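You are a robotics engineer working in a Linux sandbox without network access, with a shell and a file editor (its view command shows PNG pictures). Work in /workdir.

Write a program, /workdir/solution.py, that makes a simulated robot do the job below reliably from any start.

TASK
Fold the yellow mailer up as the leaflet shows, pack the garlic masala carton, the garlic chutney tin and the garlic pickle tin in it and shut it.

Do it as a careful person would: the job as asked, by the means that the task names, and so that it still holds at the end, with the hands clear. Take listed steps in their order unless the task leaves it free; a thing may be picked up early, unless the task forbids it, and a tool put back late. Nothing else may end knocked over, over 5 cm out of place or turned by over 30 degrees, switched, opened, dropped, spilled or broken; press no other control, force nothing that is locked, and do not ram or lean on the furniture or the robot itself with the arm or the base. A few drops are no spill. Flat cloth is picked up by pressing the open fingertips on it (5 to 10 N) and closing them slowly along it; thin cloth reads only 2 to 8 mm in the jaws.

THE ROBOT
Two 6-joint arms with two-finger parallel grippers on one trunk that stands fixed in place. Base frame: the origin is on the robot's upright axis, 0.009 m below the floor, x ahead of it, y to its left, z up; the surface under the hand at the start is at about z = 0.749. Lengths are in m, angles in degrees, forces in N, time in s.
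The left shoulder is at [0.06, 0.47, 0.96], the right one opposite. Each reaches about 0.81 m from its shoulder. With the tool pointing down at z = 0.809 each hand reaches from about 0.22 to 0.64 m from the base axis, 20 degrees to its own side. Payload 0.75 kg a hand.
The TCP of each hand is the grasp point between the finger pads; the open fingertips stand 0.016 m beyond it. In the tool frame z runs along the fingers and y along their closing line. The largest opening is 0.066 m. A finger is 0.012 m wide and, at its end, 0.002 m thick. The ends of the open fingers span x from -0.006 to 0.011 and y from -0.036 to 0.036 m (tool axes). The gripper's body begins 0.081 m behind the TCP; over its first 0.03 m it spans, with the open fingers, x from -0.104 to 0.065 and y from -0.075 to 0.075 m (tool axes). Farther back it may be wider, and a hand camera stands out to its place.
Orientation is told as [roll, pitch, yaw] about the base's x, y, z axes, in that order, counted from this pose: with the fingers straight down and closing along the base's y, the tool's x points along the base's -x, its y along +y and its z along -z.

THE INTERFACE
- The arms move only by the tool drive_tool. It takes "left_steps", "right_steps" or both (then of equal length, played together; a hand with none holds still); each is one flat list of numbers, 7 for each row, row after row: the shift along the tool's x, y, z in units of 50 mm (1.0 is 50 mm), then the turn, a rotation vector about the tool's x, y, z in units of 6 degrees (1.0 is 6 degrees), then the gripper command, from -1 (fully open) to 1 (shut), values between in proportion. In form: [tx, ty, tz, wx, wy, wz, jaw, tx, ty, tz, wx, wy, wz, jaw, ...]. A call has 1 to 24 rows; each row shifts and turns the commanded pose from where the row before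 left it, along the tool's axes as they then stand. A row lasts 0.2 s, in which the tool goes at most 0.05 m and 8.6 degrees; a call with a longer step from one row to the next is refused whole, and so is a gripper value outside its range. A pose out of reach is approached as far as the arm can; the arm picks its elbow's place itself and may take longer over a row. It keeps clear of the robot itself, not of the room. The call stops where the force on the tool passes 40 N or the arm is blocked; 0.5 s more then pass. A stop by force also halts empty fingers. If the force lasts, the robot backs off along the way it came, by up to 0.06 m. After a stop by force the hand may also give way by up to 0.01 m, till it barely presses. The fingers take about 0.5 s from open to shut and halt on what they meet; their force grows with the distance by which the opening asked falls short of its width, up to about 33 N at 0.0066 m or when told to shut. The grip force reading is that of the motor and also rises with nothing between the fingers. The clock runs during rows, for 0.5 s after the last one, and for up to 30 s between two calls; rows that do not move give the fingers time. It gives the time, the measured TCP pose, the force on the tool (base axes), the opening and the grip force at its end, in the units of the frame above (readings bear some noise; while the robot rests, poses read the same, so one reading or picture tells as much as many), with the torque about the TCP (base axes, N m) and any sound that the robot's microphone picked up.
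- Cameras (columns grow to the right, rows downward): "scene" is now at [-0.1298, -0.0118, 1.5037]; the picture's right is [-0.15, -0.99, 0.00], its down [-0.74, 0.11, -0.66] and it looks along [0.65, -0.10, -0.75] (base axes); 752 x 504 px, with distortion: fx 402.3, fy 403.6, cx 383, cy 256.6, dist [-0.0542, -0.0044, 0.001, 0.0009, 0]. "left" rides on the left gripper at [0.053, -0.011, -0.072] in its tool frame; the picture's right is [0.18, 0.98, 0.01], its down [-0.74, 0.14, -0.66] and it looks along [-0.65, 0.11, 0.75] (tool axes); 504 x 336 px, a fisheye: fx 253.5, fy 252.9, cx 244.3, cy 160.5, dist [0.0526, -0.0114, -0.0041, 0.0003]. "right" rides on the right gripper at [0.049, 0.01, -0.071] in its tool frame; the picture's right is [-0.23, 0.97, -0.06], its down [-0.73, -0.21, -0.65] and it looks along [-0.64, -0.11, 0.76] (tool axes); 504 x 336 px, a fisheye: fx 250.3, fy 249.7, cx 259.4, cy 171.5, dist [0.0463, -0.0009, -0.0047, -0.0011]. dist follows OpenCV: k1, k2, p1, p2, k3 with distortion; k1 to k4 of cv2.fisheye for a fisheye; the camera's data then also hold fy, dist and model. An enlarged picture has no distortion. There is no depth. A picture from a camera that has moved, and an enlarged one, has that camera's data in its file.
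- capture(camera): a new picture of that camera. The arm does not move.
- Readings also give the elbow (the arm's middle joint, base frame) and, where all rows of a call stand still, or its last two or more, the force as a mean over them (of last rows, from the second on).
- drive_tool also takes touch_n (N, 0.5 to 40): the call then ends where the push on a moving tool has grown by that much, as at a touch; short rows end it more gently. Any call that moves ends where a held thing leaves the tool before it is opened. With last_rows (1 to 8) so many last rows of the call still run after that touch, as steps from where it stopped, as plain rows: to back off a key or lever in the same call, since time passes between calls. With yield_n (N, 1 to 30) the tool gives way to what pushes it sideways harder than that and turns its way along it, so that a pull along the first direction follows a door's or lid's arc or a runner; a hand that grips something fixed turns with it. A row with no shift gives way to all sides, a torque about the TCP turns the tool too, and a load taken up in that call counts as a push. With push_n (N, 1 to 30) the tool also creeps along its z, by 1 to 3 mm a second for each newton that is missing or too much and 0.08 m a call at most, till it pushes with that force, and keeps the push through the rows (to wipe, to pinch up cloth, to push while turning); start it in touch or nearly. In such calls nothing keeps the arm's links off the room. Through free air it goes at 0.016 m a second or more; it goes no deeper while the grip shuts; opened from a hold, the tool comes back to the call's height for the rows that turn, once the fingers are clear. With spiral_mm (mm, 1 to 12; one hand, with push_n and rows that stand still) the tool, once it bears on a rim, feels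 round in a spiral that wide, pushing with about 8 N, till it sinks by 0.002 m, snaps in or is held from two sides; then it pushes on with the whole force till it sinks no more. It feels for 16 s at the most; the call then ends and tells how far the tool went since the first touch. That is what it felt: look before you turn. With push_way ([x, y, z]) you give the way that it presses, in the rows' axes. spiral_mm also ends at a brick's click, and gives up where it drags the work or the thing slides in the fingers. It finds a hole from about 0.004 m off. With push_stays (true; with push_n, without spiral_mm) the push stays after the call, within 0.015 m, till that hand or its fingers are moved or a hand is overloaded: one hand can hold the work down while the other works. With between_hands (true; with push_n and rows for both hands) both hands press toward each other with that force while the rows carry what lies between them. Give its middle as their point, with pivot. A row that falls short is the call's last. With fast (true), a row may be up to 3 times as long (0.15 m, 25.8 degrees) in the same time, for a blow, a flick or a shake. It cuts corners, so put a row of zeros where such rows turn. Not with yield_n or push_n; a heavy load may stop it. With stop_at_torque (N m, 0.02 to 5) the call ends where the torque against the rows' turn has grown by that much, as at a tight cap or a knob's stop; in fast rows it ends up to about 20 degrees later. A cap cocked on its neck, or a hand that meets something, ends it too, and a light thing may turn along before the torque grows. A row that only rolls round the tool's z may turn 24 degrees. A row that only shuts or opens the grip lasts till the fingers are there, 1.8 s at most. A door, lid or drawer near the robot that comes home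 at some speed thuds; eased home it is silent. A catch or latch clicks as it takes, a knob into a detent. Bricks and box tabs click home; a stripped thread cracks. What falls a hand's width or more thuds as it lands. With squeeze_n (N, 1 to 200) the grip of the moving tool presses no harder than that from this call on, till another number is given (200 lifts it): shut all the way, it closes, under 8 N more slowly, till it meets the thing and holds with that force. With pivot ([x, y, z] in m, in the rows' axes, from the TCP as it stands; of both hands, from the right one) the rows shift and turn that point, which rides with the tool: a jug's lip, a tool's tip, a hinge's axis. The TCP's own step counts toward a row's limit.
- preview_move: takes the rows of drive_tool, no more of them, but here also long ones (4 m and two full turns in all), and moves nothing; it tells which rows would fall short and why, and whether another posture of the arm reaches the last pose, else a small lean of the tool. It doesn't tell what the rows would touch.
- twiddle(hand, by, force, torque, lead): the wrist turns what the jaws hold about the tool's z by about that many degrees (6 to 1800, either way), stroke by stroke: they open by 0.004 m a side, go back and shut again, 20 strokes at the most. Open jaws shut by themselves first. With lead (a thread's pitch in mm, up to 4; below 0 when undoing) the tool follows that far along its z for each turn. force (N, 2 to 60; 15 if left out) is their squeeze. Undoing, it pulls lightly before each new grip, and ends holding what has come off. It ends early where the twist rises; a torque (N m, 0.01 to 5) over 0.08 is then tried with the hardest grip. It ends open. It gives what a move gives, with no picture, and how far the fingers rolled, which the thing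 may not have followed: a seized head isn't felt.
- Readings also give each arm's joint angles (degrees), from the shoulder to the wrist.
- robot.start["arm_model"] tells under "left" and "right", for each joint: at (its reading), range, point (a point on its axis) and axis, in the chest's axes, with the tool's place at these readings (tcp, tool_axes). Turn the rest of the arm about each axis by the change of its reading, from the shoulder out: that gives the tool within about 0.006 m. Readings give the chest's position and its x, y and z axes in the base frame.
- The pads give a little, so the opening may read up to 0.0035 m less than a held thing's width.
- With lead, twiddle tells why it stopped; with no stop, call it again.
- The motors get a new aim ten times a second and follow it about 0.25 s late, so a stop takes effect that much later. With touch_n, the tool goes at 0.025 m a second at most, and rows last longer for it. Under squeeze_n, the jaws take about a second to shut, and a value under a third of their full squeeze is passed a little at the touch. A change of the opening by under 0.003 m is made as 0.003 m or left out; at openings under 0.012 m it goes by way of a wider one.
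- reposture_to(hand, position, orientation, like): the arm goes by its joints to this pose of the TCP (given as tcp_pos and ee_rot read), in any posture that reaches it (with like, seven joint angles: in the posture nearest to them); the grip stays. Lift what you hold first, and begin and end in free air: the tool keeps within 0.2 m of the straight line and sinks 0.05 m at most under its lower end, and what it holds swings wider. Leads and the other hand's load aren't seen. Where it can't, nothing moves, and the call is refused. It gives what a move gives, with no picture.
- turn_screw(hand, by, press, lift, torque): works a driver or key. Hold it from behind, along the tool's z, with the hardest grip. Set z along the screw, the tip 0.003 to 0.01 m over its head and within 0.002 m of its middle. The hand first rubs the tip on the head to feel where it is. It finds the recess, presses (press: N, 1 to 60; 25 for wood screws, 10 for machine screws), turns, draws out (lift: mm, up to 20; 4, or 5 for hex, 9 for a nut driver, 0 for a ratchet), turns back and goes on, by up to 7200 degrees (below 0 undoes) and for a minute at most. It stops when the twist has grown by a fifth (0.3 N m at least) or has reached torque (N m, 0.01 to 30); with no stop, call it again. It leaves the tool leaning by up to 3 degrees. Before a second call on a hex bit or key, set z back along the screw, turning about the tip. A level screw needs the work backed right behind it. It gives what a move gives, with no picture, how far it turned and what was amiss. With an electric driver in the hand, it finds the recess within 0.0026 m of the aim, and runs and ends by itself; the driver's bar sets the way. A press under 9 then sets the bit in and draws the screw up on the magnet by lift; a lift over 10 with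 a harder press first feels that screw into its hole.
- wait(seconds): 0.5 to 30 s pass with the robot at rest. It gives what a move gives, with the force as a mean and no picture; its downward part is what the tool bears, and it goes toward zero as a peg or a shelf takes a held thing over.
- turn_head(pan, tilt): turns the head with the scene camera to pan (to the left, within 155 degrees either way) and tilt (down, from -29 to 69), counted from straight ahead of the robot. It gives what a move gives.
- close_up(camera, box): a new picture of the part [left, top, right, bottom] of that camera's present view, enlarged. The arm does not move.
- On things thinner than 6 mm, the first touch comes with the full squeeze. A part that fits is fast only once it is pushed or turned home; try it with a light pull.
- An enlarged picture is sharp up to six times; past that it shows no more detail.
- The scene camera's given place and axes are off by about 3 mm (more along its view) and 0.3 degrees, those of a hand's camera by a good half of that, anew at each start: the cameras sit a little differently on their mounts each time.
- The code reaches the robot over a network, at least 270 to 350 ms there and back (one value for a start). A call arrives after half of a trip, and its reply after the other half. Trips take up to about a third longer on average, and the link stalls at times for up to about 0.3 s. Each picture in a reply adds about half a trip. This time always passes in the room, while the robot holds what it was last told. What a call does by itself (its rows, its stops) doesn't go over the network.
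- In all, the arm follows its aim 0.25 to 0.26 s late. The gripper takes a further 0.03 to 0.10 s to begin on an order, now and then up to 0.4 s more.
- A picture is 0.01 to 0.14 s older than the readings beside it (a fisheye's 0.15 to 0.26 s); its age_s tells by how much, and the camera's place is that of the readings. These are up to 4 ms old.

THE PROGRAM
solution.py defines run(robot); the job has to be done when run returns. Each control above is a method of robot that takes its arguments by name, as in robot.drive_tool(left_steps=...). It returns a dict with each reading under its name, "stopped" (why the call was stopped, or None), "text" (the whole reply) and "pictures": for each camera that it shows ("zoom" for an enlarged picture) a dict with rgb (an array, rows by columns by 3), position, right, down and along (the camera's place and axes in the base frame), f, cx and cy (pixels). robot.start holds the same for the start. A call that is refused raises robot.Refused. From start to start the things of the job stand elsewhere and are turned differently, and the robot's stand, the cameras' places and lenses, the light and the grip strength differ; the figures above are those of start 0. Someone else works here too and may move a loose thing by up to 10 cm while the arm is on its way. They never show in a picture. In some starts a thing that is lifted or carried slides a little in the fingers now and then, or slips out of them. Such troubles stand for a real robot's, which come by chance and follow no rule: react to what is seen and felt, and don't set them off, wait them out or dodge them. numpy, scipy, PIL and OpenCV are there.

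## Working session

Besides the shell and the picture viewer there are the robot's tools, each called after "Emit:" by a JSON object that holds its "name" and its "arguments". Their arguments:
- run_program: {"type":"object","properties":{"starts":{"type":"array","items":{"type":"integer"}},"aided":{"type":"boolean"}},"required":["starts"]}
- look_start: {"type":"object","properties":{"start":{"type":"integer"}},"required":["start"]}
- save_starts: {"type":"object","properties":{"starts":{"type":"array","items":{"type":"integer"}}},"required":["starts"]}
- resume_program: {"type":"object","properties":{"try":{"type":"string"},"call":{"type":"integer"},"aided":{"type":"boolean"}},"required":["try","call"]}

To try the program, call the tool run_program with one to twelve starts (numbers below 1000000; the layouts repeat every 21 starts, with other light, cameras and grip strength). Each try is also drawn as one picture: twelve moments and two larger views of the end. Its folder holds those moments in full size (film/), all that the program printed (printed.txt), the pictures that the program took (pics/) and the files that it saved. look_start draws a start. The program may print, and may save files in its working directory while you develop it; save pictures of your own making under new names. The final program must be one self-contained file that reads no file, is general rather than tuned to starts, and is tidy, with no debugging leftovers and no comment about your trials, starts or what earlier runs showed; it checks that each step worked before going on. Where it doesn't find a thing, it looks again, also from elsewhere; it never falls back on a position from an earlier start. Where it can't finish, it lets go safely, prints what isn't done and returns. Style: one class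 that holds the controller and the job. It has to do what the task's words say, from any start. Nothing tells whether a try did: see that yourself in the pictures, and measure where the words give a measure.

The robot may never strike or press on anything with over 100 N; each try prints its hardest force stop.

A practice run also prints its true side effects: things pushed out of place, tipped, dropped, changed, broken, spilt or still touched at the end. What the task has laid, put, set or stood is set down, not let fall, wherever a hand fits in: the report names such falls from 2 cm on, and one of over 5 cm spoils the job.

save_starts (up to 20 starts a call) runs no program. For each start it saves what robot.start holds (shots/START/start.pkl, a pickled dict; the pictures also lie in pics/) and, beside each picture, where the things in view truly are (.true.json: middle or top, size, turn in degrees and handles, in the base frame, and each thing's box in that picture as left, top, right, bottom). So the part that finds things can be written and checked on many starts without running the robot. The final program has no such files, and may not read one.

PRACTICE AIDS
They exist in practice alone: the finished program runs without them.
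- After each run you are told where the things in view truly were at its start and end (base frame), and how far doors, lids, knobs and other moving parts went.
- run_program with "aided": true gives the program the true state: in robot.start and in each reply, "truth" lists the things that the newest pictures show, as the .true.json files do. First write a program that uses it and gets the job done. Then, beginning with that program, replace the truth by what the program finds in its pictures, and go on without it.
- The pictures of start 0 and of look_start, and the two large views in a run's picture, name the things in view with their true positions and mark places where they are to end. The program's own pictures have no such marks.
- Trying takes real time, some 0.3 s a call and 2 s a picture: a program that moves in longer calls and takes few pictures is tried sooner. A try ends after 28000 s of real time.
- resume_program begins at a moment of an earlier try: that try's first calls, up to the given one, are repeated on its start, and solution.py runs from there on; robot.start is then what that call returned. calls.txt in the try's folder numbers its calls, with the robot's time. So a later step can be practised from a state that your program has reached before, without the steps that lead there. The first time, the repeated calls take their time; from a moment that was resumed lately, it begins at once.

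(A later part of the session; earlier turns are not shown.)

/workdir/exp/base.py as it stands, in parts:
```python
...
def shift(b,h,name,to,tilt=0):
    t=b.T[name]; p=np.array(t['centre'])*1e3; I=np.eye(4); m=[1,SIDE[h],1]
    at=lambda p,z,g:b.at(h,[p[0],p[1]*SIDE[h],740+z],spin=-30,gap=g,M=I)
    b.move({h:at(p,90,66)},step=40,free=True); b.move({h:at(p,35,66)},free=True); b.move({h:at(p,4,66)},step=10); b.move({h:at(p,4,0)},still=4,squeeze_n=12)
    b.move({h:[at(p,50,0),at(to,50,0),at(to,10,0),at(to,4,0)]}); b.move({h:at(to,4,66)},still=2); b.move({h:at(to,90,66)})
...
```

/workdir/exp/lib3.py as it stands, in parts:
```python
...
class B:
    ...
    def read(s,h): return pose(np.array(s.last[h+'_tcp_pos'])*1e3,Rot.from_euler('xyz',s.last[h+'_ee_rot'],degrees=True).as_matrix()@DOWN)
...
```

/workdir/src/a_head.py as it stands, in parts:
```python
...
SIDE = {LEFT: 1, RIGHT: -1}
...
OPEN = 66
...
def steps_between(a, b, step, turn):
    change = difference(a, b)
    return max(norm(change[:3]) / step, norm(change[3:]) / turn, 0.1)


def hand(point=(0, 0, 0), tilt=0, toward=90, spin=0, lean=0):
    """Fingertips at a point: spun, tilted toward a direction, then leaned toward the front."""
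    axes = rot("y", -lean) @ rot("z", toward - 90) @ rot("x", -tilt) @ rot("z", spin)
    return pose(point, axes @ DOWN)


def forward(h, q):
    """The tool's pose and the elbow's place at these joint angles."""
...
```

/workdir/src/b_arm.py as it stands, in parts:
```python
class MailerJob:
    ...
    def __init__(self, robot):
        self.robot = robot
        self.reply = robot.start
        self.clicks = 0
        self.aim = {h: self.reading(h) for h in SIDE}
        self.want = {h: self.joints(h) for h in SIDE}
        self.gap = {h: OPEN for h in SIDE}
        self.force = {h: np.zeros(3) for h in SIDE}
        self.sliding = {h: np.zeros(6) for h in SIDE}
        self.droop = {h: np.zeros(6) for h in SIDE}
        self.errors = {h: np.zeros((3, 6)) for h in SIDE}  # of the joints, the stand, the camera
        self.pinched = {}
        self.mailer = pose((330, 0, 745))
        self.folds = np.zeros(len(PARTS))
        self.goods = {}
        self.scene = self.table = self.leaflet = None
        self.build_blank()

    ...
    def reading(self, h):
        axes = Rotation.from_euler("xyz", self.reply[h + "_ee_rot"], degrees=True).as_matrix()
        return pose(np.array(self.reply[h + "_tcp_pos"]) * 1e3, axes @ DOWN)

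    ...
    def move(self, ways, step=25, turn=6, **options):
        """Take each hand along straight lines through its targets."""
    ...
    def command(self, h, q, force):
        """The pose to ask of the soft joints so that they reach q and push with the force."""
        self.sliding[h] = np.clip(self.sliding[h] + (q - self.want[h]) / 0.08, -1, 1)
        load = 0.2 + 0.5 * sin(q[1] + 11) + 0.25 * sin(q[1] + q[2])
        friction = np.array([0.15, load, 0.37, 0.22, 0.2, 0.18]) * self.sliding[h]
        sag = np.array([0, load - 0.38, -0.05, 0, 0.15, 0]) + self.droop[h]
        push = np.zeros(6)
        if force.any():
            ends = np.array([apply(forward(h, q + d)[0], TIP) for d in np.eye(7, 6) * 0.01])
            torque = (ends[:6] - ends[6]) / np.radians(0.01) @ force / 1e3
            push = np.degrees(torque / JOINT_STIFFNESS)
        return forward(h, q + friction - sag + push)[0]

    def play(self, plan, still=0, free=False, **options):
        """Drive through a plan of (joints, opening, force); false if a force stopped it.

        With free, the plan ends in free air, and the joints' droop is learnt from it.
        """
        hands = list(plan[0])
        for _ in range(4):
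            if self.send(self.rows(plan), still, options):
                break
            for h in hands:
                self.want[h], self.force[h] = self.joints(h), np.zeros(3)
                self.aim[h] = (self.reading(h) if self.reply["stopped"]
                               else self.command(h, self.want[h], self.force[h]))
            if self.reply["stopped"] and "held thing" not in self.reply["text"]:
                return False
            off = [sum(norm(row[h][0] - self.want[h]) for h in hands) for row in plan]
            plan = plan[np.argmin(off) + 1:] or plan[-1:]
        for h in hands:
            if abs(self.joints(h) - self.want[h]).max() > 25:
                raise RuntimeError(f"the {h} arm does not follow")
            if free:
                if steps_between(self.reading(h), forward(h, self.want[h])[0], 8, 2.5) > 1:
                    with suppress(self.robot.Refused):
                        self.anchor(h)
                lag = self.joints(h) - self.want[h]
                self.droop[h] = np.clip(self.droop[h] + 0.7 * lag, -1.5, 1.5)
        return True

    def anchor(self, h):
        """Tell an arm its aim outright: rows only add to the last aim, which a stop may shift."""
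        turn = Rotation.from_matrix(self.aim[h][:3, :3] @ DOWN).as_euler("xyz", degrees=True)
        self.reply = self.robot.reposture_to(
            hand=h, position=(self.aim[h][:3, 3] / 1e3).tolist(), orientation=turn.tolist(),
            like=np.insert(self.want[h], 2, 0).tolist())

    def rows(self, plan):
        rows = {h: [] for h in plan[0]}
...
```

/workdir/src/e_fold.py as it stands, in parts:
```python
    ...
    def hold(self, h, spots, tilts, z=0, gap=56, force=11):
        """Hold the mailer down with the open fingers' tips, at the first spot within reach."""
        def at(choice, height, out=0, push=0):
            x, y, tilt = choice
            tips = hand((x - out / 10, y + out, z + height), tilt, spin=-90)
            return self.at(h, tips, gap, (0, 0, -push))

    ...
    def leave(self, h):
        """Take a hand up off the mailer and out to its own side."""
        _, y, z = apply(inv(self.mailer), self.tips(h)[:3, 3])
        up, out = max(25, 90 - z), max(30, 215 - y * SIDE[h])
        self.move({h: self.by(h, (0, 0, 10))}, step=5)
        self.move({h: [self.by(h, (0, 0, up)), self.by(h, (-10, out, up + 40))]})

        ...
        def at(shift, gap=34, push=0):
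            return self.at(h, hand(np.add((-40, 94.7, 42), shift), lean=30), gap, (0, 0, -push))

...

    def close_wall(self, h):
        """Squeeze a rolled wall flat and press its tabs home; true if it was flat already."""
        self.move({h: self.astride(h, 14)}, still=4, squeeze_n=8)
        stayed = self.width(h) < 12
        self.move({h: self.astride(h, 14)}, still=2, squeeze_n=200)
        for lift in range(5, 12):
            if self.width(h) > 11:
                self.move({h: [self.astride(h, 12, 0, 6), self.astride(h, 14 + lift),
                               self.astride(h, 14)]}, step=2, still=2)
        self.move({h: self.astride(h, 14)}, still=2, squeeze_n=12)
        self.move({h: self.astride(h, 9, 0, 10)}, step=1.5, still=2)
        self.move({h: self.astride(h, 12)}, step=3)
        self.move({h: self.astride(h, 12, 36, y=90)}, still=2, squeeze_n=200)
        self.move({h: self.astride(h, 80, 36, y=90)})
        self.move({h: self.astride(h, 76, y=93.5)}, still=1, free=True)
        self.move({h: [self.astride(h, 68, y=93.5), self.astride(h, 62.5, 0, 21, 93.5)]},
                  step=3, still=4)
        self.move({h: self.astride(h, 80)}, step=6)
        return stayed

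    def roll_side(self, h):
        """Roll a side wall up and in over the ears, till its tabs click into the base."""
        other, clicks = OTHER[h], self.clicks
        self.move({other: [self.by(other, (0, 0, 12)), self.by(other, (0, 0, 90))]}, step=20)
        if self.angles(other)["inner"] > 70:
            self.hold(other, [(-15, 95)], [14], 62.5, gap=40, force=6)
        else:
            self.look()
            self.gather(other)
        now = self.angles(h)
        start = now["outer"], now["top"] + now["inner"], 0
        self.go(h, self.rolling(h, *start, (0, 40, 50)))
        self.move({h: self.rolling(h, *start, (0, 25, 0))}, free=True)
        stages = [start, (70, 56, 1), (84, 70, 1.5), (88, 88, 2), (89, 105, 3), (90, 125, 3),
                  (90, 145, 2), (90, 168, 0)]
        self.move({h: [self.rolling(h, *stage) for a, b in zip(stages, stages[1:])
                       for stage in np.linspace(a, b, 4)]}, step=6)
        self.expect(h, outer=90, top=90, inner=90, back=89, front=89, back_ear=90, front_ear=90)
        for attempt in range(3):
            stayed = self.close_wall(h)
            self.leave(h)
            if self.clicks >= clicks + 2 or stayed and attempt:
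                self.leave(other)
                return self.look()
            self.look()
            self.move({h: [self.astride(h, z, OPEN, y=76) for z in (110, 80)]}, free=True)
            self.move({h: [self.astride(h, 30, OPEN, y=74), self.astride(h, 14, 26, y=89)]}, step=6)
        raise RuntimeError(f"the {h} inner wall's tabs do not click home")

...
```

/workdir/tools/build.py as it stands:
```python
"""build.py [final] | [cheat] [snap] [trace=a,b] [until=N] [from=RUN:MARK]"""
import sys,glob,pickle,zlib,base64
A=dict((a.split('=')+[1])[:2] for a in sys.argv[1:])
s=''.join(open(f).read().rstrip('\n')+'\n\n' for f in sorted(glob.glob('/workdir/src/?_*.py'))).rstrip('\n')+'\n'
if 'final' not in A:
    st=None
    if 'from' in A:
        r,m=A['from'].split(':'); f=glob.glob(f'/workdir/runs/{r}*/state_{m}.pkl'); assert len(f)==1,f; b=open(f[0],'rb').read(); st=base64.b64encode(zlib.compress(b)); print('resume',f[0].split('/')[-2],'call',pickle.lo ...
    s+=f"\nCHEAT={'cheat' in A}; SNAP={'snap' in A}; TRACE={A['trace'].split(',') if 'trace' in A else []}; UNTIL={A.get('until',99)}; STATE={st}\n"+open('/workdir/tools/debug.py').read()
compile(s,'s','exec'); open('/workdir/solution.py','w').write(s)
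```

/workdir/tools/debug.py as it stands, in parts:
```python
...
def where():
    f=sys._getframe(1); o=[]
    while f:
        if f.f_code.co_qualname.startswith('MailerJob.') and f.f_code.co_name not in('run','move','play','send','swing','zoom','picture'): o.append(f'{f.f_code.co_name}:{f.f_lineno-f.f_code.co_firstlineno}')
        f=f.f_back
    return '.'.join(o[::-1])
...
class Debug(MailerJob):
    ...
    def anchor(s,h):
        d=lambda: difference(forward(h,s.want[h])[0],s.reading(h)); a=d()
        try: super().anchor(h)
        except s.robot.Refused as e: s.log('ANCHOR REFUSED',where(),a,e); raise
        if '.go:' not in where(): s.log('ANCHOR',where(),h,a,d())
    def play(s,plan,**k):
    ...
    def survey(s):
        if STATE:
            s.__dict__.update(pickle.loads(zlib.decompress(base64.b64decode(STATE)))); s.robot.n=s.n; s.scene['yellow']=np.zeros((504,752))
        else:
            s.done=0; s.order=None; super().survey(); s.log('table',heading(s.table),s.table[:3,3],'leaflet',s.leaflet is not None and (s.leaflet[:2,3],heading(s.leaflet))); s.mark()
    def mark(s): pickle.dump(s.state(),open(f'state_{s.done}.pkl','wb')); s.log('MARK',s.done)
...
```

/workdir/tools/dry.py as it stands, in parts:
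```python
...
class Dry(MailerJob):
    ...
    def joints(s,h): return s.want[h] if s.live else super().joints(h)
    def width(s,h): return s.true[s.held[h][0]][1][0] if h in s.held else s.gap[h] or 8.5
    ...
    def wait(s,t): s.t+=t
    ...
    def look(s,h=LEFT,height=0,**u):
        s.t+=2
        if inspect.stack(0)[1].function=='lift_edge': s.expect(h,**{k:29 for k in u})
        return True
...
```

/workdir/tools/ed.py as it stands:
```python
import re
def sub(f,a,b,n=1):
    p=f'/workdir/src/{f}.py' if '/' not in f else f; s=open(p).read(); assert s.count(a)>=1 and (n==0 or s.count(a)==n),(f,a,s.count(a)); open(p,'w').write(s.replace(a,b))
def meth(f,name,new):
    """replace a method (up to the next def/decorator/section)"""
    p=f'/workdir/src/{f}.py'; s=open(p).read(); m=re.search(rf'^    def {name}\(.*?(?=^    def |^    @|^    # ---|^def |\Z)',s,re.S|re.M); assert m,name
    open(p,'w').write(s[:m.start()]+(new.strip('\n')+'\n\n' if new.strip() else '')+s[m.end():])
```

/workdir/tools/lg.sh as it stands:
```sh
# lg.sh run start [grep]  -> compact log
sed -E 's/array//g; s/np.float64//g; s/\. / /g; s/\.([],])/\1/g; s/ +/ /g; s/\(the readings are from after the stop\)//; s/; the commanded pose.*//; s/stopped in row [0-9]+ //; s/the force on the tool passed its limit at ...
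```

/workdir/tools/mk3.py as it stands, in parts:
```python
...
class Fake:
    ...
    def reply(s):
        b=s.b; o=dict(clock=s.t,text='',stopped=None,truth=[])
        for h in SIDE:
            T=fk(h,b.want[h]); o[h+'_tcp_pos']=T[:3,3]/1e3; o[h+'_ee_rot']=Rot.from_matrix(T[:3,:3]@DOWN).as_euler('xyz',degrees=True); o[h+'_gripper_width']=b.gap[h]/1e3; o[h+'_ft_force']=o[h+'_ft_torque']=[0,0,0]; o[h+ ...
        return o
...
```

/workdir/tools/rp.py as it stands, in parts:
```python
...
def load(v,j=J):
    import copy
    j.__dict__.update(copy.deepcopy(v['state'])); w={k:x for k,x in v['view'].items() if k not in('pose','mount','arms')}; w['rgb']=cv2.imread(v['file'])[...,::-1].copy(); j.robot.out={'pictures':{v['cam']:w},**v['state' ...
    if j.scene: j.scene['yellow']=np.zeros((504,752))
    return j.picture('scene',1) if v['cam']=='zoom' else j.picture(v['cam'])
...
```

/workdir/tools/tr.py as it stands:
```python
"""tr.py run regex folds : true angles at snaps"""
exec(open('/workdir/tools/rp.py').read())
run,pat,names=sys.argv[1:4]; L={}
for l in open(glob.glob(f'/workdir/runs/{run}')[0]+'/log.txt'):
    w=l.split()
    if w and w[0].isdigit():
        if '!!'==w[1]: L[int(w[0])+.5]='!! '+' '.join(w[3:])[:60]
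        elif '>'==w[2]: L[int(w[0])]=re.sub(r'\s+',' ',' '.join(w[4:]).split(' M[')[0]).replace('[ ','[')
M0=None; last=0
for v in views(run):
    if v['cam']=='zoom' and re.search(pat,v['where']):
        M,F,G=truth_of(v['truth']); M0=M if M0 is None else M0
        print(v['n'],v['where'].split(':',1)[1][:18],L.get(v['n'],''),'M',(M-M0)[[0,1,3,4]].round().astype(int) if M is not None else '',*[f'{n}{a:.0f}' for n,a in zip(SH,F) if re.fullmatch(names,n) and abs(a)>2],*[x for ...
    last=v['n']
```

```bash
cd /workdir && python - <<'EOF'
import pickle,glob,numpy as np
np.set_printoptions(precision=1,suppress=True,linewidth=200)
for r in ['053_start4','053_start5','055_start5','051_start3']:
    for k in range(17):
        try: s=pickle.load(open(f'runs/{r}/state_{k}.pkl','rb'))
        except: continue
        if k in(0,2,3,4,5,7,8,9,10,12,14): print(r,k,s['droop']['left'],s['droop']['right'])
EOF
```

```text
053_start4 0 [-0.1 -0.1  0.  -0.3 -0.2 -0.1] [ 0.1 -0.1 -0.  -0.1 -0.1  0.1]
053_start4 2 [-0.1  0.2  0.2 -0.5 -0.2  0.3] [-0.1  0.3 -0.5 -0.   0.6  0.1]
053_start4 3 [ 0.1  0.6  0.3  0.3  0.4 -0.4] [ 0.5 -0.4  0.2  0.6 -0.1  0.3]
053_start4 4 [ 0.1  0.4  0.7 -0.  -0.5  0.1] [ 0.1  0.3  0.5 -0.1 -0.1  0.1]
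053_start4 5 [ 0.   0.6  0.4 -0.2 -0.4 -0.1] [-0.1  0.6  0.4 -0.2 -0.   0. ]
053_start4 7 [-0.1  0.9 -0.1 -0.2  0.5  0. ] [-0.3  0.5  0.5  0.   0.   0. ]
053_start4 8 [ 0.1  0.7  0.5  0.2  0.1 -0.3] [ 0.   0.3  0.3 -0.3 -0.4  0.4]
053_start4 9 [0.3 0.6 0.2 0.1 0.1 0.2] [-0.1 -0.1  0.3  0.3 -0.1 -0.3]
053_start4 10 [ 0.3  0.1 -0.9  0.7  0.5  0.3] [-0.1 -0.1  0.3  0.3 -0.1 -0.3]
053_start4 12 [ 0.3  0.1 -0.9  0.7  0.5  0.3] [-0.   0.2 -0.4  0.2  0.2 -0.2]
053_start4 14 [ 0.1 -0.1 -0.8  0.6  0.7  0.5] [ 0.1  0.5 -0.5  0.1  0.1  0.1]
053_start5 0 [ 0.  -0.1 -0.3  0.5  0.2 -0.7] [-0.1  0.2 -0.3 -0.2  0.2 -0.1]
053_start5 2 [ 0.1  0.2 -1.   0.   0.4  0.2] [-0.1  0.3  0.3 -0.3 -0.1  0. ]
053_start5 3 [ 0.1 -0.1 -0.3 -0.3  0.2  0.6] [ 0.1  0.6  0.6  0.3  0.  -0.1]
053_start5 4 [ 0.1  0.4  0.2 -0.1  0.4 -0. ] [ 0.   0.4  0.3 -0.2 -0.1  0.3]
053_start5 5 [-0.   0.6  0.5 -0.1 -0.1 -0.2] [ 0.   0.4  0.4  0.   0.1 -0.1]
055_start5 7 [-0.3  0.7  0.4 -0.1 -0.1 -0. ] [-0.   0.7  0.5  0.2 -0.5 -0.1]
055_start5 8 [-0.4  0.7  0.1  1.1 -0.1 -1. ] [-0.   0.9  0.2  0.4 -0.2 -0.1]
055_start5 9 [-0.2 -0.   0.4 -0.2 -0.2  0.1] [ 0.2  0.7  0.8  0.2 -0.3  0.1]
055_start5 10 [-0.2  0.   0.2 -0.2 -0.3 -0.2] [ 0.   0.5  0.9 -0.1 -0.3  0.3]
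055_start5 12 [ 0.1  0.1  0.1  0.1 -0.1 -0.1] [-0.2  0.7 -0.4 -0.6  0.4 -0.1]
055_start5 14 [-0.1  0.3 -0.6 -0.1  0.2 -0.3] [ 0.1  0.8 -0.4 -0.5  0.4  0.1]
051_start3 0 [-0.1 -0.1  0.   0.3 -0.  -0.1] [-0.1 -0.  -0.   0.3  0.1  0. ]
051_start3 2 [-0.6  0.   0.4  0.2 -0.7  0.7] [ 0.1 -0.1  0.6 -0.1 -0.3  0.4]
051_start3 3 [-0.1  0.4  0.3  0.3  0.  -0.4] [0.1 0.3 0.  0.2 0.1 0.1]
051_start3 4 [-0.1  0.4  0.2 -0.5  0.1  0.1] [ 0.   0.7  0.4 -0.2 -0.2  0.1]
051_start3 5 [ 0.1  0.5  0.3 -0.2  0.1  0.2] [-0.3  0.9  0.2  0.4  0.1 -0.8]
051_start3 7 [ 0.   0.5  0.1 -0.1 -0.   0. ] [-0.2  1.   0.3  0.1 -0.4  0.3]
051_start3 8 [ 0.1  0.6  0.3  0.2  0.  -0. ] [ 0.2  0.7  0.2  0.6 -0.4 -0.2]
051_start3 9 [0.4 0.5 0.3 0.2 0.1 0.1] [-0.2  0.9  0.1  0.5 -0.1 -0.2]
```

```bash
cd /workdir && export OMP_NUM_THREADS=1
cat > /tmp/e.py <<'EOF'
exec(open('/workdir/tools/ed.py').read())
sub('b_arm','''                self.aim[h] = (self.reading(h) if self.reply["stopped"]
                               else self.command(h, self.want[h], self.force[h]))
''','')
sub('b_arm','''                self.want[h], self.force[h] = self.joints(h), np.zeros(3)
''','''                self.restart(h)
''')
sub('b_arm','''                if steps_between(self.reading(h), forward(h, self.want[h])[0], 8, 2.5) > 1:
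''','''                off = steps_between(self.reading(h), forward(h, self.want[h])[0], 11, 3)
                if h in self.adrift or off > 1:
''')
sub('b_arm','''    def anchor(self, h):''','''    def restart(self, h):
        """Go on from where an arm has come to rest; its aim is then only known roughly."""
        self.want[h], self.force[h], self.sliding[h] = self.joints(h), np.zeros(3), np.zeros(6)
        self.aim[h] = self.command(h, self.want[h], self.force[h])
        self.adrift.add(h)

    def anchor(self, h):''')
sub('b_arm','''            like=np.insert(self.want[h], 2, 0).tolist())
''','''            like=np.insert(self.want[h], 2, 0).tolist())
        self.adrift.discard(h)
''')
sub('b_arm','outright: rows only add to the last aim, which a stop may shift.','outright, whereas rows only add to the last aim.')
sub('b_arm','[0, load - 0.38, -0.05, 0, 0.15, 0]','[0, load + 0.17, 0.25, 0, 0.15, 0]')
sub('a_head','''        self.aim = {h: self.reading(h) for h in SIDE}
        self.want = {h: self.joints(h) for h in SIDE}
        self.gap = {h: OPEN for h in SIDE}
        self.force = {h: np.zeros(3) for h in SIDE}
        self.sliding = {h: np.zeros(6) for h in SIDE}
        self.droop = {h: np.zeros(6) for h in SIDE}
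''','''        self.aim, self.want, self.force, self.sliding, self.adrift = {}, {}, {}, {}, set()
        self.gap = {h: OPEN for h in SIDE}
        self.droop = {h: np.zeros(6) for h in SIDE}
        for h in SIDE:
            self.restart(h)
''')
meth('e_fold','astride','''
    def astride(self, h, z, gap=0, push=0, y=94.7, tilt=0):
        """The target at which the fingers stand on both sides of a side wall."""
        return self.at(h, hand((-16, y, z), tilt, lean=18), gap, (0, 0, -push))
''')
meth('e_fold','close_wall','''
    def close_wall(self, h):
        """Squeeze a rolled wall flat and work its tabs home; true if it was flat already.

        Rocking the hand shifts the inner wall up or down against the outer one.
        """
        def rock(*stages, **options):
            self.move({h: [self.astride(h, z, 0, push, tilt=tilt) for z, push, tilt in stages]},
                      step=2, turn=1.5, still=3, **options)

        clicks = self.clicks
        self.move({h: self.astride(h, 14)}, still=4, squeeze_n=8)
        stayed = self.width(h) < 12
        rock((14, 0, 0), squeeze_n=200)
        for z in range(17, 23):
            if self.width(h) > 11:
                rock((z, 0, 7), (12, 4, 0))
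        for stroke in range(5):
            if stroke < 2 or self.clicks < clicks + 2:
                rock((11, 8, 5), squeeze_n=8)
                rock((11, 8, 5), squeeze_n=200)
                rock((11, 8, -5))
        self.move({h: self.astride(h, 12)}, still=2, squeeze_n=8)
        self.move({h: self.astride(h, 12, 36, y=90)}, still=2, squeeze_n=200)
        self.move({h: self.astride(h, 80, 36, y=90)})
        return stayed
''')
sub('/workdir/tools/debug.py',"s.scene['yellow']=np.zeros((504,752))\n","s.scene['yellow']=np.zeros((504,752))\n            if not s.__dict__.get('raw'): s.adrift=set(); s.raw=1; s.droop={h:d-[0,.55,.3,0,0,0] for h,d in s.droop.items()}\n")
sub('/workdir/tools/debug.py',"s.done=0; s.order=None;","s.done=0; s.raw=1; s.order=None;")
sub('/workdir/tools/debug.py',"if '.go:' not in where():","if '.go:' not in where() and 'calibrate' not in where():")
EOF
python /tmp/e.py && python tools/dry.py "[3]" card | tr '|' '\n' | grep roll_side;  python tools/build.py snap trace=close_wall,roll_side:22 until=9 from=054_start5:6
```

```text
resume 054_start5 call 289Traceback (most recent call last):
  File "/tmp/e.py", line 25, in <module>
    sub('a_head','''        self.aim = {h: self.reading(h) for h in SIDE}
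    ~~~^^^^^^^^^^^^^^^^^^^^^^^^^^^^^^^^^^^^^^^^^^^^^^^^^^^^^^^^^^^^^^^^^^
            self.want = {h: self.joints(h) for h in SIDE}
            ^^^^^^^^^^^^^^^^^^^^^^^^^^^^^^^^^^^^^^^^^^^^^
    ...<8 lines>...
                self.restart(h)
                ^^^^^^^^^^^^^^^
    ''')
    ^^^^
  File "<string>", line 3, in sub
AssertionError: ('a_head', '        self.aim = {h: self.reading(h) for h in SIDE}\n        self.want = {h: self.joints(h) for h in SIDE}\n        self.gap = {h: OPEN for h in SIDE}\n        self.force = {h: np.zeros(3) for h in SIDE}\n        self.sliding = {h: np.zeros(6) for h in SIDE}\n        self.droop = {h: np.zeros(6) for h in SIDE}\n', 0)
```

Emit:
{"name": "resume_program", "arguments": {"try": "054_start5", "call": 289, "aided": true}}

```text
start 5: the program ran to its end; ended at 672 s after 3 calls; force stops 0; side effects: none; picture: runs/057_start5/film.png
truly, at the start (base frame, m): yellow mailer middle [0.316, -0.103, 0.733], turned -108.0 degrees; garlic masala carton middle [0.422, -0.447, 0.741], turned -122.0 degrees; yellow mailer inside top [0.32, -0.105, 0.734], turned -108.0 degrees; garlic chutney tin middle [0.625, 0.207, 0.742], turned -135.0 degrees; garlic pickle tin middle [0.241, -0.396, 0.743], turned 140.0 degrees; yellow mailer left front ear middle [0.267, 0.041, 0.733], turned to -0.0 degrees (shut 90.0, open 0.0); yellow mailer left outer wall middle [0.356, 0.02, 0.733], turned to 0.0 degrees (shut 90.0, open 0.0); yellow mailer front wall middle [0.228, -0.075, 0.733], turned to 0.0 degrees (shut 90.0, open 0.0); yellow mailer left wall top middle [0.367, 0.053, 0.733], turned to 0.0 degrees (shut 90.0, open 0.0); yellow mailer left inner wall middle [0.378, 0.086, 0.733], turned to 0.0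 degrees (shut 90.0, open 0.0); yellow mailer left back ear middle [0.441, -0.015, 0.733], turned to 0.0 degrees (shut 90.0, open 0.0); yellow mailer back wall middle [0.405, -0.132, 0.733], turned to -0.0 degrees (shut 90.0, open 0.0); yellow mailer right front ear middle [0.192, -0.192, 0.733], turned to -0.0 degrees (shut 90.0, open 0.0); yellow mailer right outer wall middle [0.277, -0.227, 0.733], turned to 0.0 degrees (shut 90.0, open 0.0); yellow mailer left lid wing middle [0.527, -0.055, 0.733], turned to 0.0 degrees (shut 90.0, open 0.0); yellow mailer right back ear middle [0.366, -0.248, 0.733], turned to 0.0 degrees (shut 90.0, open 0.0)
truly, at the end (base frame, m): yellow mailer middle [0.334, 0.002, 0.733], turned -89.0 degrees; garlic masala carton middle [0.422, -0.447, 0.741], turned -122.0 degrees; yellow mailer inside top [0.338, 0.002, 0.734], turned -89.0 degrees; garlic pickle tin middle [0.241, -0.396, 0.743], turned 140.0 degrees; yellow mailer left back ear middle [0.375, 0.102, 0.768], turned to 79.7 degrees (shut 90.0, open 0.0); yellow mailer left front ear middle [0.294, 0.101, 0.766], turned to 80.4 degrees (shut 90.0, open 0.0); yellow mailer left lid wing middle [0.422, 0.113, 0.854], turned to 0.0 degrees (shut 90.0, open 0.0); yellow mailer right inner wall middle [0.336, -0.151, 0.808], turned to 17.8 degrees (shut 90.0, open 0.0); yellow mailer left outer wall middle [0.333, 0.132, 0.733], turned to 0.0 degrees (shut 90.0, open 0.0); yellow mailer left wall top middle [0.332, 0.167, 0.733], turned to 1.1 degrees (shut 90.0, open 0.0); yellow mailer right wall top middle [0.336, -0.148, 0.774], turned to 32.7 degrees (shut 90.0, open 0.0); yellow mailer lid middle [0.423, 0.003, 0.853], turned to -0.1 degrees (shut 90.0, open 0.0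); yellow mailer back wall middle [0.403, 0.003, 0.764], turned to 77.2 degrees (shut 90.0, open 0.0); yellow mailer front wall middle [0.269, 0.001, 0.764], turned to 82.3 degrees (shut 90.0, open 0.0); yellow mailer left inner wall middle [0.332, 0.201, 0.734], turned to -0.1 degrees (shut 90.0, open 0.0); yellow mailer right outer wall middle [0.336, -0.122, 0.752], turned to 36.3 degrees (shut 90.0, open 0.0)
truly, parts that move: yellow mailer left front ear turns from 90 (shut) to 0 (open) degrees: -0 at the start, -0 to 80.4 on the way, 80.4 at the end; yellow mailer left outer wall turns from 90 (shut) to 0 (open) degrees: 0 at the start, 0 to 0 on the way, 0 at the end; yellow mailer front wall turns from 90 (shut) to 0 (open) degrees: 0 at the start, 0 to 82.3 on the way, 82.3 at the end; yellow mailer left wall top turns from 90 (shut) to 0 (open) degrees: 0 at the start, 0 to 1.1 on the way, 1.1 at the end; yellow mailer left inner wall turns from 90 (shut) to 0 (open) degrees: 0 at the start, -0.1 to 0 on the way, -0.1 at the end; yellow mailer left back ear turns from 90 (shut) to 0 (open) degrees: 0 at the start, 0 to 79.7 on the way, 79.7 at the end; yellow mailer back wall turns from 90 (shut) to 0 (open) degrees: -0 at the start, -0 to 77.2 on the way, 77.2 at the end; yellow mailer right front ear turns from 90 (shut) to 0 (open) degrees: -0 at the start, -0 to 80.7 on the way, 80.7 at the end
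  ~~~~~~~~~~~^^^^^^^
  File "solution.py", line 1233, in gather
    self.move({h: at(0, 30)}, free=True)
    ~~~~~~~~~^^^^^^^^^^^^^^^^^^^^^^^^^^^
  File "solution.py", line 303, in move
    return self.play(plan, **options)
           ~~~~~~~~~^^^^^^^^^^^^^^^^^
  File "solution.py", line 1490, in play
    o=super().play(plan,**k); w=where()
  File "solution.py", line 351, in play
    if h in self.adrift or off > 1:
            ^^^^^^^^^^^
AttributeError: 'Debug' object has no attribute 'adrift'
```

```bash
cd /workdir && export OMP_NUM_THREADS=1 && python tools/tr.py 057_start5 'roll_side' '[LR][oti]' | cut -c1-150; bash tools/lg.sh 057 5 '!!  ?[a-z]|ANCHOR|FAILED|CHEAT' | grep -v ' > '
```

```text
291 7.look:11  M [0 0 0 0] Rt33 Ri18
```

```bash
cd /workdir && export OMP_NUM_THREADS=1 && python - <<'EOF'
s=open('/tmp/e.py').read()
s="exec(open('/workdir/tools/ed.py').read())\n"+s[s.index("sub('a_head'"):].replace("sub('a_head'","sub('b_arm'")
exec(s)
EOF
python tools/dry.py "[3]" card | tr '|' '\n' | grep roll_side;  python tools/build.py snap trace=close_wall,roll_side:22 until=9 from=054_start5:6
```

```text
 roll_side.gather r rail-llid 3,r rail-lflap 3,r rail-rwing 0 
 roll_side l sing 11,l rail-linner 0,hands 20,l rail-llid 2,r sing 11,r rail-rinner 0,r d405-llid 2,r d405-rwing 0 
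 roll_side.close_wall l fing-louter -1,l fing-linner -1,l fing-lfront_ear -1,l fing-ltop -1,hands 23,r fing-router -1,r fing-rinner -1,r fing-rfront_ear -1,r fing-rtop -1 
 roll_side.close_wall.rock l fing-louter -1,l fing-linner -1,l fing-lfront_ear -1,l fing-ltop -1,r fing-router -1,r fing-rinner -1,r fing-rfront_ear -1,r fing-rtop -1 
 roll_side.leave hands 23,r rail-rwing 3,l rail-lwing 3 
 roll_side.hold l rail-lwing 3 
resume 054_start5 call 289
```

Emit:
{"name": "resume_program", "arguments": {"try": "054_start5", "call": 289, "aided": true}}

```text
start 5: the program ran to its end; ended at 920 s after 132 calls; force stops 0; side effects: none; picture: runs/058_start5/film.png
truly, at the start (base frame, m): yellow mailer middle [0.316, -0.103, 0.733], turned -108.0 degrees; garlic masala carton middle [0.422, -0.447, 0.741], turned -122.0 degrees; yellow mailer inside top [0.32, -0.105, 0.734], turned -108.0 degrees; garlic chutney tin middle [0.625, 0.207, 0.742], turned -135.0 degrees; garlic pickle tin middle [0.241, -0.396, 0.743], turned 140.0 degrees; yellow mailer left front ear middle [0.267, 0.041, 0.733], turned to -0.0 degrees (shut 90.0, open 0.0); yellow mailer left outer wall middle [0.356, 0.02, 0.733], turned to 0.0 degrees (shut 90.0, open 0.0); yellow mailer front wall middle [0.228, -0.075, 0.733], turned to 0.0 degrees (shut 90.0, open 0.0); yellow mailer left wall top middle [0.367, 0.053, 0.733], turned to 0.0 degrees (shut 90.0, open 0.0); yellow mailer left inner wall middle [0.378, 0.086, 0.733], turned to 0.0 degrees (shut 90.0, open 0.0); yellow mailer left back ear middle [0.441, -0.015, 0.733], turned to 0.0 degrees (shut 90.0, open 0.0); yellow mailer back wall middle [0.405, -0.132, 0.733], turned to -0.0 degrees (shut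 90.0, open 0.0); yellow mailer right front ear middle [0.192, -0.192, 0.733], turned to -0.0 degrees (shut 90.0, open 0.0); yellow mailer right outer wall middle [0.277, -0.227, 0.733], turned to 0.0 degrees (shut 90.0, open 0.0); yellow mailer left lid wing middle [0.527, -0.055, 0.733], turned to 0.0 degrees (shut 90.0, open 0.0); yellow mailer right back ear middle [0.366, -0.248, 0.733], turned to 0.0 degrees (shut 90.0, open 0.0)
truly, at the end (base frame, m): yellow mailer middle [0.344, -0.002, 0.733], turned -89.0 degrees; garlic masala carton middle [0.422, -0.447, 0.741], turned -122.0 degrees; yellow mailer inside top [0.348, -0.002, 0.734], turned -89.0 degrees; garlic chutney tin middle [0.619, 0.289, 0.742], turned -135.0 degrees; garlic pickle tin middle [0.241, -0.396, 0.743], turned 140.0 degrees; yellow mailer right lid wing middle [0.41, -0.111, 0.857], turned to 0.4 degrees (shut 90.0, open 0.0); yellow mailer right wall top middle [0.346, -0.097, 0.796], turned to 85.1 degrees (shut 90.0, open 0.0); yellow mailer right front ear middle [0.312, -0.098, 0.763], turned to 89.5 degrees (shut 90.0, open 0.0); yellow mailer right outer wall middle [0.346, -0.101, 0.765], turned to 89.6 degrees (shut 90.0, open 0.0); yellow mailer right inner wall middle [0.346, -0.093, 0.765], turned to 94.2 degrees (shut 90.0, open 0.0); yellow mailer right back ear middle [0.38, -0.096, 0.763], turned to 89.5 degrees (shut 90.0, open 0.0); yellow mailer left lid wing middle [0.406, 0.11, 0.857], turned to -1.4 degrees (shut 90.0, open 0.0); yellow mailer tuck flap middle [0.41, -0.001, 0.944], turned to -0.0 degrees (shut 90.0, open 0.0); yellow mailer lid middle [0.408, -0.001, 0.856], turned to -0.7 degrees (shut 90.0, open 0.0); yellow mailer left wall top middle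 [0.342, 0.093, 0.796], turned to 81.4 degrees (shut 90.0, open 0.0)
truly, parts that move: yellow mailer left front ear turns from 90 (shut) to 0 (open) degrees: -0 at the start, -0 to 90 on the way, 89.5 at the end; yellow mailer left outer wall turns from 90 (shut) to 0 (open) degrees: 0 at the start, 0 to 90.4 on the way, 89.6 at the end; yellow mailer front wall turns from 90 (shut) to 0 (open) degrees: 0 at the start, 0 to 89.2 on the way, 89.2 at the end; yellow mailer left wall top turns from 90 (shut) to 0 (open) degrees: 0 at the start, 0 to 85.1 on the way, 81.4 at the end; yellow mailer left inner wall turns from 90 (shut) to 0 (open) degrees: 0 at the start, -0.1 to 108.2 on the way, 97.9 at the end; yellow mailer left back ear turns from 90 (shut) to 0 (open) degrees: 0 at the start, 0 to 90 on the way, 89.5 at the end; yellow mailer back wall turns from 90 (shut) to 0 (open) degrees: -0 at the start, -0 to 89.3 on the way, 89.3 at the end; yellow mailer right front ear turns from 90 (shut) to 0 (open) degrees: -0 at the start, -0 to 90 on the way, 89.5 at the end
```

```bash
cd /workdir && export OMP_NUM_THREADS=1 && python tools/tr.py 058_start5 'roll_side' '[LR][oti]' | cut -c1-150; bash tools/lg.sh 058 5 '!!  ?[a-z]|ANCHOR|FAILED|CHEAT' | grep -v ' > '; grep -h "roll_side" runs/053_start4/log.txt | cut -c1-220 | tail -6; tail -4 runs/053_start4/log.txt | cut -c1-250
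```

```text
291 7.look:11  M [0 0 0 0] Rt33 Ri18
302 19.close_wall:10 r w23.7 off[0.4 8.3 7.9] F14 M [0 0 0 0] Ro89 Rt98 Ri63
304 19.close_wall:12.r r w21.5 off[0.1 7.6 7.7] F9 M [0 0 0 0] Ro89 Rt92 Ri71
306 19.close_wall:15.r r w8.5 off[0.4 1.7 8.2] F27 M [0 0 0 0] Ro90 Rt80 Ri100 !! None click, click
308 19.close_wall:18.r r w9.6 off[0.9 1.6 6.9] F13 M [0 0 0 0] Ro90 Rt80 Ri100
310 19.close_wall:19.r r w8.9 off[1. 1.6 6.8] F14 M [0 0 0 0] Ro90 Rt81 Ri100
312 19.close_wall:20.r r w8.9 off[1. 0.9 6. ] F26 M [0 0 0 0] Ro90 Rt83 Ri98
314 19.close_wall:18.r r w9.6 off[1.2 1.4 5.1] F12 M [0 0 0 0] Ro90 Rt83 Ri98
316 19.close_wall:19.r r w9.2 off[1.2 1.4 5.1] F8 M [0 0 0 0] Ro90 Rt83 Ri98
318 19.close_wall:20.r r w8.9 off[1.4 0.9 4.2] F21 M [0 0 0 0] Ro90 Rt85 Ri95
320 19.close_wall:21 r w8.9 off[1.2 1.3 2.3] F14 M [0 0 0 0] Ro90 Rt85 Ri95
322 19.close_wall:22 r w35.9 off[-0.6 -2.7 -1.5] F11 M [0 0 0 0] Ro90 Rt85 Ri94
324 19.close_wall:23 r w35.9 off[-0.9 -3. -1.5] F8 M [0 0 0 0] Ro90 Rt85 Ri94
328 22.leave:4 l w42.9 off[-0.2 0.7 -0.4] F6 M [ 6 -4  3  2] Rt85
330 22.leave:5 l w42.9 off[-0.9 -1.8 0.3] F10 M [11 -1  0  0] Ro90 Rt85 Ri94
331 23.look:11  M [11 -1  0  0] Ro90 Rt85 Ri94
373 5.hold:11.look:11  M [ 9 -4  0  0] Lo34 Ro90 Lt33 Rt85 Li23 Ri94
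377 5.hold:15.look:11  M [ 9 -4  0  0] Ro90 Lt33 Rt85 Li23 Ri94
384 19.close_wall:10 l w20.0 off[-3.7 -5.7 3.5] F8 M [10 -4  0  0] Lo89 Ro90 Lt83 Rt85 Li84 Ri94
386 19.close_wall:12.r l w8.1 off[-3.2 -1.7 3.4] F3 M [10 -6  0  0] Lo90 Ro90 Lt72 Rt85 Li108 Ri94
388 19.close_wall:18.r l w9.6 off[-3.2 -2.2 5.5] F12 M [10 -6  0  0] Lo90 Ro90 Lt75 Rt85 Li105 Ri94
390 19.close_wall:19.r l w8.9 off[-3.2 -2.1 5.4] F10 M [10 -6  0  0] Lo90 Ro90 Lt76 Rt85 Li104 Ri94
392 19.close_wall:20.r l w8.9 off[-2.9 -1.7 4.4] F24 M [10 -6  0  0] Lo90 Ro90 Lt81 Rt85 Li99 Ri94 !! None click, click
394 19.close_wall:18.r l w9.6 off[-3. -1.9 2.1] F16 M [10 -6  0  0] Lo90 Ro90 Lt81 Rt85 Li99 Ri94
396 19.close_wall:19.r l w8.9 off[-3.1 -1.9 2.1] F16 M [10 -6  0  0] Lo90 Ro90 Lt81 Rt85 Li99 Ri94
398 19.close_wall:20.r l w8.9 off[-3.6 -1. 1.2] F18 M [10 -5  0  0] Lo90 Ro90 Lt82 Rt85 Li98 Ri94
400 19.close_wall:21 l w8.9 off[-3.6 -1.1 -0.9] F14 M [10 -5  0  0] Lo90 Ro90 Lt82 Rt85 Li98 Ri94
402 19.close_wall:22 l w35.9 off[-2.8 2.8 -2. ] F11 M [10 -5  0  0] Lo90 Ro90 Lt81 Rt85 Li98 Ri94
404 19.close_wall:23 l w35.9 off[-4.5 1.5 -3.5] F7 M [10 -5  0  0] Lo90 Ro90 Lt81 Rt85 Li98 Ri94
408 22.leave:4 r w40.0 off[-0.8 -0.4 -1.1] F7 M [10 -5  0  0] Ro90 Lt81 Rt85 Ri94
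410 22.leave:5 r w40.0 off[0.5 0.3 -0.2] F11 M [10 -5  0  0] Lo90 Ro90 Lt81 Rt85 Li98 Ri94
411 23.look:11  M [10 -5  0  0] Lo90 Ro90 Lt81 Rt85 Li98 Ri94
305 !! roll_side:19.close_wall:15.rock:1 None click, click
391 !! roll_side:19.close_wall:20.rock:1 None click, click
369 854s    > roll_side:33 r w0.0 off[ 0.6  0.  -0. ] 
370 855s    > roll_side:36.leave:4 r w0.0 off[ 1.2 -0.6 -0. ] 
371 857s    > roll_side:36.leave:5 r w0.0 off[0.  1.6 0.9] 
372 858s    > roll_side:37.leave:4 l w40.2 off[ 3.5 -4.   8.1] 
373 861s    > roll_side:37.leave:5 l w40.2 off[ 1.9 -4.4  7.5] 
374 861s look roll_side:38 True met0.77 M[348.5  -6.3 736.4  -2. ] err[ 5.5 -2.3  0.4 -0. ] b89 f90 Lbe92 Rbe91 Lfe89 Rfe88 Lo89 Ro89 Lt87(90) Rt93(95) Li90 Ri94(85!!)
522 1213s    > shut_lid:19.leave:4 r w61.2 off[ 1.1  1.  -0.2] 
523 1216s    > shut_lid:19.leave:5 r w61.2 off[2.4 2.1 0.5] 
529 1222s LOOK FAILED shut_lid:22 met0.56 M[354.9   4.9 736.4  15.4] err[12.9  3.9  0.4  0.4] b92 f91 l90 k90 Lw88 Rw87(89) Lbe98 Rbe91 Lfe88(90) Rfe89 Lo89 Ro88(90) Lt91 Rt98(93) Li90 Ri86
529 1222s MARK 16
```

```bash
cd /workdir && export OMP_NUM_THREADS=1
cat > /tmp/e.py <<'EOF'
exec(open('/workdir/tools/ed.py').read())
sub('e_fold','''        for stroke in range(5):
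            if stroke < 2 or self.clicks < clicks + 2:
''','''        for stroke in range(5):
            if stroke == 0 or self.clicks < clicks + 2:
''')
sub('e_fold','''        self.move({h: self.astride(h, 12)}, still=2, squeeze_n=8)
        self.move({h: self.astride(h, 12, 36, y=90)}, still=2, squeeze_n=200)
        self.move({h: self.astride(h, 80, 36, y=90)})
        return stayed
''','''        rock((11, 5, 0))
        return stayed
''')
sub('e_fold','''            stayed = self.close_wall(h)
            self.leave(h)
            if self.clicks >= clicks + 2 or stayed and attempt:
                self.leave(other)
                return self.look()
            self.look()
''','''            locked = self.close_wall(h) and attempt or self.clicks >= clicks + 2
            if locked:
                self.leave(other)
            self.move({h: self.astride(h, 12, 36, y=90)}, still=2)
            self.move({h: self.astride(h, 80, 36, y=90)})
            self.leave(h)
            if locked:
                self.hold(h, [(-15, 93)], [0], 62.5, gap=40, force=20)
                self.wait(4)
                self.leave(h)
                return self.look()
            self.look()
''')
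EOF
python /tmp/e.py && python tools/dry.py "[3]" card | tr '|' '\n' | grep roll_side &&  python tools/build.py snap trace=roll_side:2,roll_side:3 until=9 from=058_start5:8
```

```text
 roll_side.gather r rail-llid 3,r rail-lflap 3,r rail-rwing 0 
 roll_side l sing 11,l rail-linner 0,hands 20,l rail-llid 2,r sing 11,r rail-rinner 0,r d405-llid 2,r d405-rwing 0 
 roll_side.close_wall l fing-louter -1,l fing-linner -1,r fing-router -1,r fing-rinner -1 
 roll_side.close_wall.rock l fing-louter -1,l fing-linner -1,l fing-lfront_ear -1,l fing-ltop -1,r fing-router -1,r fing-rinner -1,r fing-rfront_ear -1,r fing-rtop -1 
 roll_side.leave r rail-rwing 3,l rail-llid 3,l rail-lwing 3,r rail-llid 3 
 roll_side.hold l rail-llid 3,l rail-lwing 3,r rail-llid 3,r rail-rwing 3 
resume 058_start5 call 370
```

Emit:
{"name": "resume_program", "arguments": {"try": "058_start5", "call": 370, "aided": true}}

```text
start 5: the program ran to its end; ended at 941 s after 59 calls; force stops 0; side effects: none; picture: runs/059_start5/film.png
truly, at the start (base frame, m): yellow mailer middle [0.316, -0.103, 0.733], turned -108.0 degrees; garlic masala carton middle [0.422, -0.447, 0.741], turned -122.0 degrees; yellow mailer inside top [0.32, -0.105, 0.734], turned -108.0 degrees; garlic chutney tin middle [0.625, 0.207, 0.742], turned -135.0 degrees; garlic pickle tin middle [0.241, -0.396, 0.743], turned 140.0 degrees; yellow mailer left front ear middle [0.267, 0.041, 0.733], turned to -0.0 degrees (shut 90.0, open 0.0); yellow mailer left outer wall middle [0.356, 0.02, 0.733], turned to 0.0 degrees (shut 90.0, open 0.0); yellow mailer front wall middle [0.228, -0.075, 0.733], turned to 0.0 degrees (shut 90.0, open 0.0); yellow mailer left wall top middle [0.367, 0.053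, 0.733], turned to 0.0 degrees (shut 90.0, open 0.0); yellow mailer left inner wall middle [0.378, 0.086, 0.733], turned to 0.0 degrees (shut 90.0, open 0.0); yellow mailer left back ear middle [0.441, -0.015, 0.733], turned to 0.0 degrees (shut 90.0, open 0.0); yellow mailer back wall middle [0.405, -0.132, 0.733], turned to -0.0 degrees (shut 90.0, open 0.0); yellow mailer right front ear middle [0.192, -0.192, 0.733], turned to -0.0 degrees (shut 90.0, open 0.0); yellow mailer right outer wall middle [0.277, -0.227, 0.733], turned to 0.0 degrees (shut 90.0, open 0.0); yellow mailer left lid wing middle [0.527, -0.055, 0.733], turned to 0.0 degrees (shut 90.0, open 0.0); yellow mailer right back ear middle [0.366, -0.248, 0.733], turned to 0.0 degrees (shut 90.0, open 0.0)
truly, at the end (base frame, m): yellow mailer middle [0.341, 0.003, 0.733], turned -88.0 degrees; garlic masala carton middle [0.422, -0.447, 0.741], turned -122.0 degrees; yellow mailer inside top [0.345, 0.003, 0.734], turned -88.0 degrees; garlic chutney tin middle [0.619, 0.289, 0.742], turned -135.0 degrees; garlic pickle tin middle [0.241, -0.396, 0.743], turned 140.0 degrees; yellow mailer right lid wing middle [0.408, -0.105, 0.857], turned to 0.4 degrees (shut 90.0, open 0.0); yellow mailer right wall top middle [0.344, -0.092, 0.796], turned to 85.0 degrees (shut 90.0, open 0.0); yellow mailer left lid wing middle [0.402, 0.115, 0.857], turned to -1.4 degrees (shut 90.0, open 0.0); yellow mailer right front ear middle [0.31, -0.093, 0.763], turned to 89.5 degrees (shut 90.0, open 0.0); yellow mailer right outer wall middle [0.344, -0.095, 0.765], turned to 89.6 degrees (shut 90.0, open 0.0); yellow mailer right inner wall middle [0.344, -0.088, 0.765], turned to 94.3 degrees (shut 90.0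, open 0.0); yellow mailer right back ear middle [0.378, -0.091, 0.763], turned to 89.5 degrees (shut 90.0, open 0.0); yellow mailer left wall top middle [0.338, 0.098, 0.796], turned to 92.6 degrees (shut 90.0, open 0.0); yellow mailer left outer wall middle [0.338, 0.102, 0.765], turned to 89.6 degrees (shut 90.0, open 0.0); yellow mailer left front ear middle [0.304, 0.097, 0.763], turned to 89.5 degrees (shut 90.0, open 0.0); yellow mailer left inner wall middle [0.338, 0.094, 0.765], turned to 86.8 degrees (shut 90.0, open 0.0)
truly, parts that move: yellow mailer left front ear turns from 90 (shut) to 0 (open) degrees: -0 at the start, -0 to 89.9 on the way, 89.5 at the end; yellow mailer left outer wall turns from 90 (shut) to 0 (open) degrees: 0 at the start, 0 to 90.4 on the way, 89.6 at the end; yellow mailer front wall turns from 90 (shut) to 0 (open) degrees: 0 at the start, 0 to 89.3 on the way, 89.3 at the end; yellow mailer left wall top turns from 90 (shut) to 0 (open) degrees: 0 at the start, 0 to 92.6 on the way, 92.6 at the end; yellow mailer left inner wall turns from 90 (shut) to 0 (open) degrees: 0 at the start, -0.1 to 102.3 on the way, 86.8 at the end; yellow mailer left back ear turns from 90 (shut) to 0 (open) degrees: 0 at the start, 0 to 89.9 on the way, 89.5 at the end; yellow mailer back wall turns from 90 (shut) to 0 (open) degrees: -0 at the start, -0 to 89.3 on the way, 89.3 at the end; yellow mailer right front ear turns from 90 (shut) to 0 (open) degrees: -0 at the start, -0 to 90 on the way, 89.5 at the end
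```

```bash
cd /workdir && export OMP_NUM_THREADS=1 && python tools/tr.py 059_start5 'roll_side' '[LR][oti]' | cut -c1-150; bash tools/lg.sh 059 5 '!!  ?[a-z]|ANCHOR|FAILED|CHEAT' | grep -v ' > '
```

```text
372 3 r w27.8 off[-2. -3.2 -2. ] F7 M [0 0 0 0] Ro90 Lt33 Rt85 Li23 Ri94
374 5.hold:11.look:11  M [0 0 0 0] Lo34 Ro90 Lt33 Rt85 Li23 Ri94
378 5.hold:15.look:11  M [0 0 0 0] Ro90 Lt33 Rt85 Li23 Ri94
392 21.leave:4 r w40.0 off[-0.6 0.8 -0.8] F6 M [ 1 -2  0  0] Lo90 Ro90 Lt82 Rt85 Li98 Ri94 !! None click, click
394 21.leave:5 r w40.0 off[0.5 1.5 -0.3] F11 M [ 1 -2  0  0] Lo90 Lt82 Rt85 Li98
396 22 l w36.3 off[-4.8 1.7 -2.5] F11 M [-1 -1  0  0] Lo90 Lt82 Rt85 Li98
398 23 l w36.3 off[-4. 0.8 -2.7] F6 M [-1  0  0  0] Lo90 Lt82 Rt85 Li98
400 24.leave:4 l w36.3 off[-5.1 0.1 -3.1] F7 M [-1  0  0  0] Lo90 Lt82 Rt85 Li98
402 24.leave:5 l w36.3 off[-4.7 -0.5 -2.4] F11 M [-1  0  0  0] Lo90 Ro90 Lt82 Rt85 Li98 Ri94
405 26.hold:10.go:11 l w40.0 off[-5.8 -0.7 -2.3] F9 M [-1  0  0  0] Lo90 Ro90 Lt82 Rt85 Li98 Ri94
406 26.hold:11.look:11  M [-1  0  0  0] Lo90 Ro90 Lt82 Rt85 Li98 Ri94
408 26.hold:12 l w40.0 off[-6.3 0.5 -3.7] F11 M [-1  0  0  0] Lo90 Lt82 Rt85 Li98
410 26.hold:13 l w40.0 off[-2.7 -2.3 1. ] F6 M [-1  0  0  0] Lo90 Lt82 Rt85 Li98
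412 26.hold:14 l w40.0 off[-0.6 0.9 -2.7] F22 M [-1  0  0  2] Lo90 Lt92 Rt85 Li87
413 26.hold:15.look:11  M [-1  0  0  2] Lo90 Lt92 Rt85 Li87
416 28.leave:4 l w40.0 off[-0.4 0.9 0.5] F8 M [-2  4  1  0] Lo90 Lt93 Rt85 Li87
418 28.leave:5 l w40.0 off[1.4 0.9 1.7] F12 M [-2  4  1  0] Lo90 Ro90 Lt93 Rt85 Li87 Ri94
419 29.look:11  M [-2  4  1  0] Lo90 Ro90 Lt93 Rt85 Li87 Ri94
387 !! roll_side:19.close_wall:18.rock:1 None click, click
```

```bash
cd /workdir && export OMP_NUM_THREADS=1 && sed -i 's/62.5, gap=40, force=20)/62.5, gap=40, force=18)/; s/\[(-15, 93)\], \[0\], 62.5/[(-15, 93)], [3], 62.5/' src/e_fold.py && python tools/dry.py "[3]" | cut -c1-300 && python tools/build.py trace=lift_edge,close_wall,shut_lid,stow
```

```text
3 1707s [345.   0.] ~l  8 | ~r  8 | p->[ 505. -390.] 0 | c->[ 400. -435.] 0 | m->[340. 375.] 0 | raise_wall.pinch.go l roll 4 | raise_wall.pinch l roll 5 | fold_ears.turn hands 20 | crease_side.turn hands 14 | roll_side l sing 11,hands 20,r sing 11 | shut_lid.cup r sing 10 | shut_lid r sing 11
```

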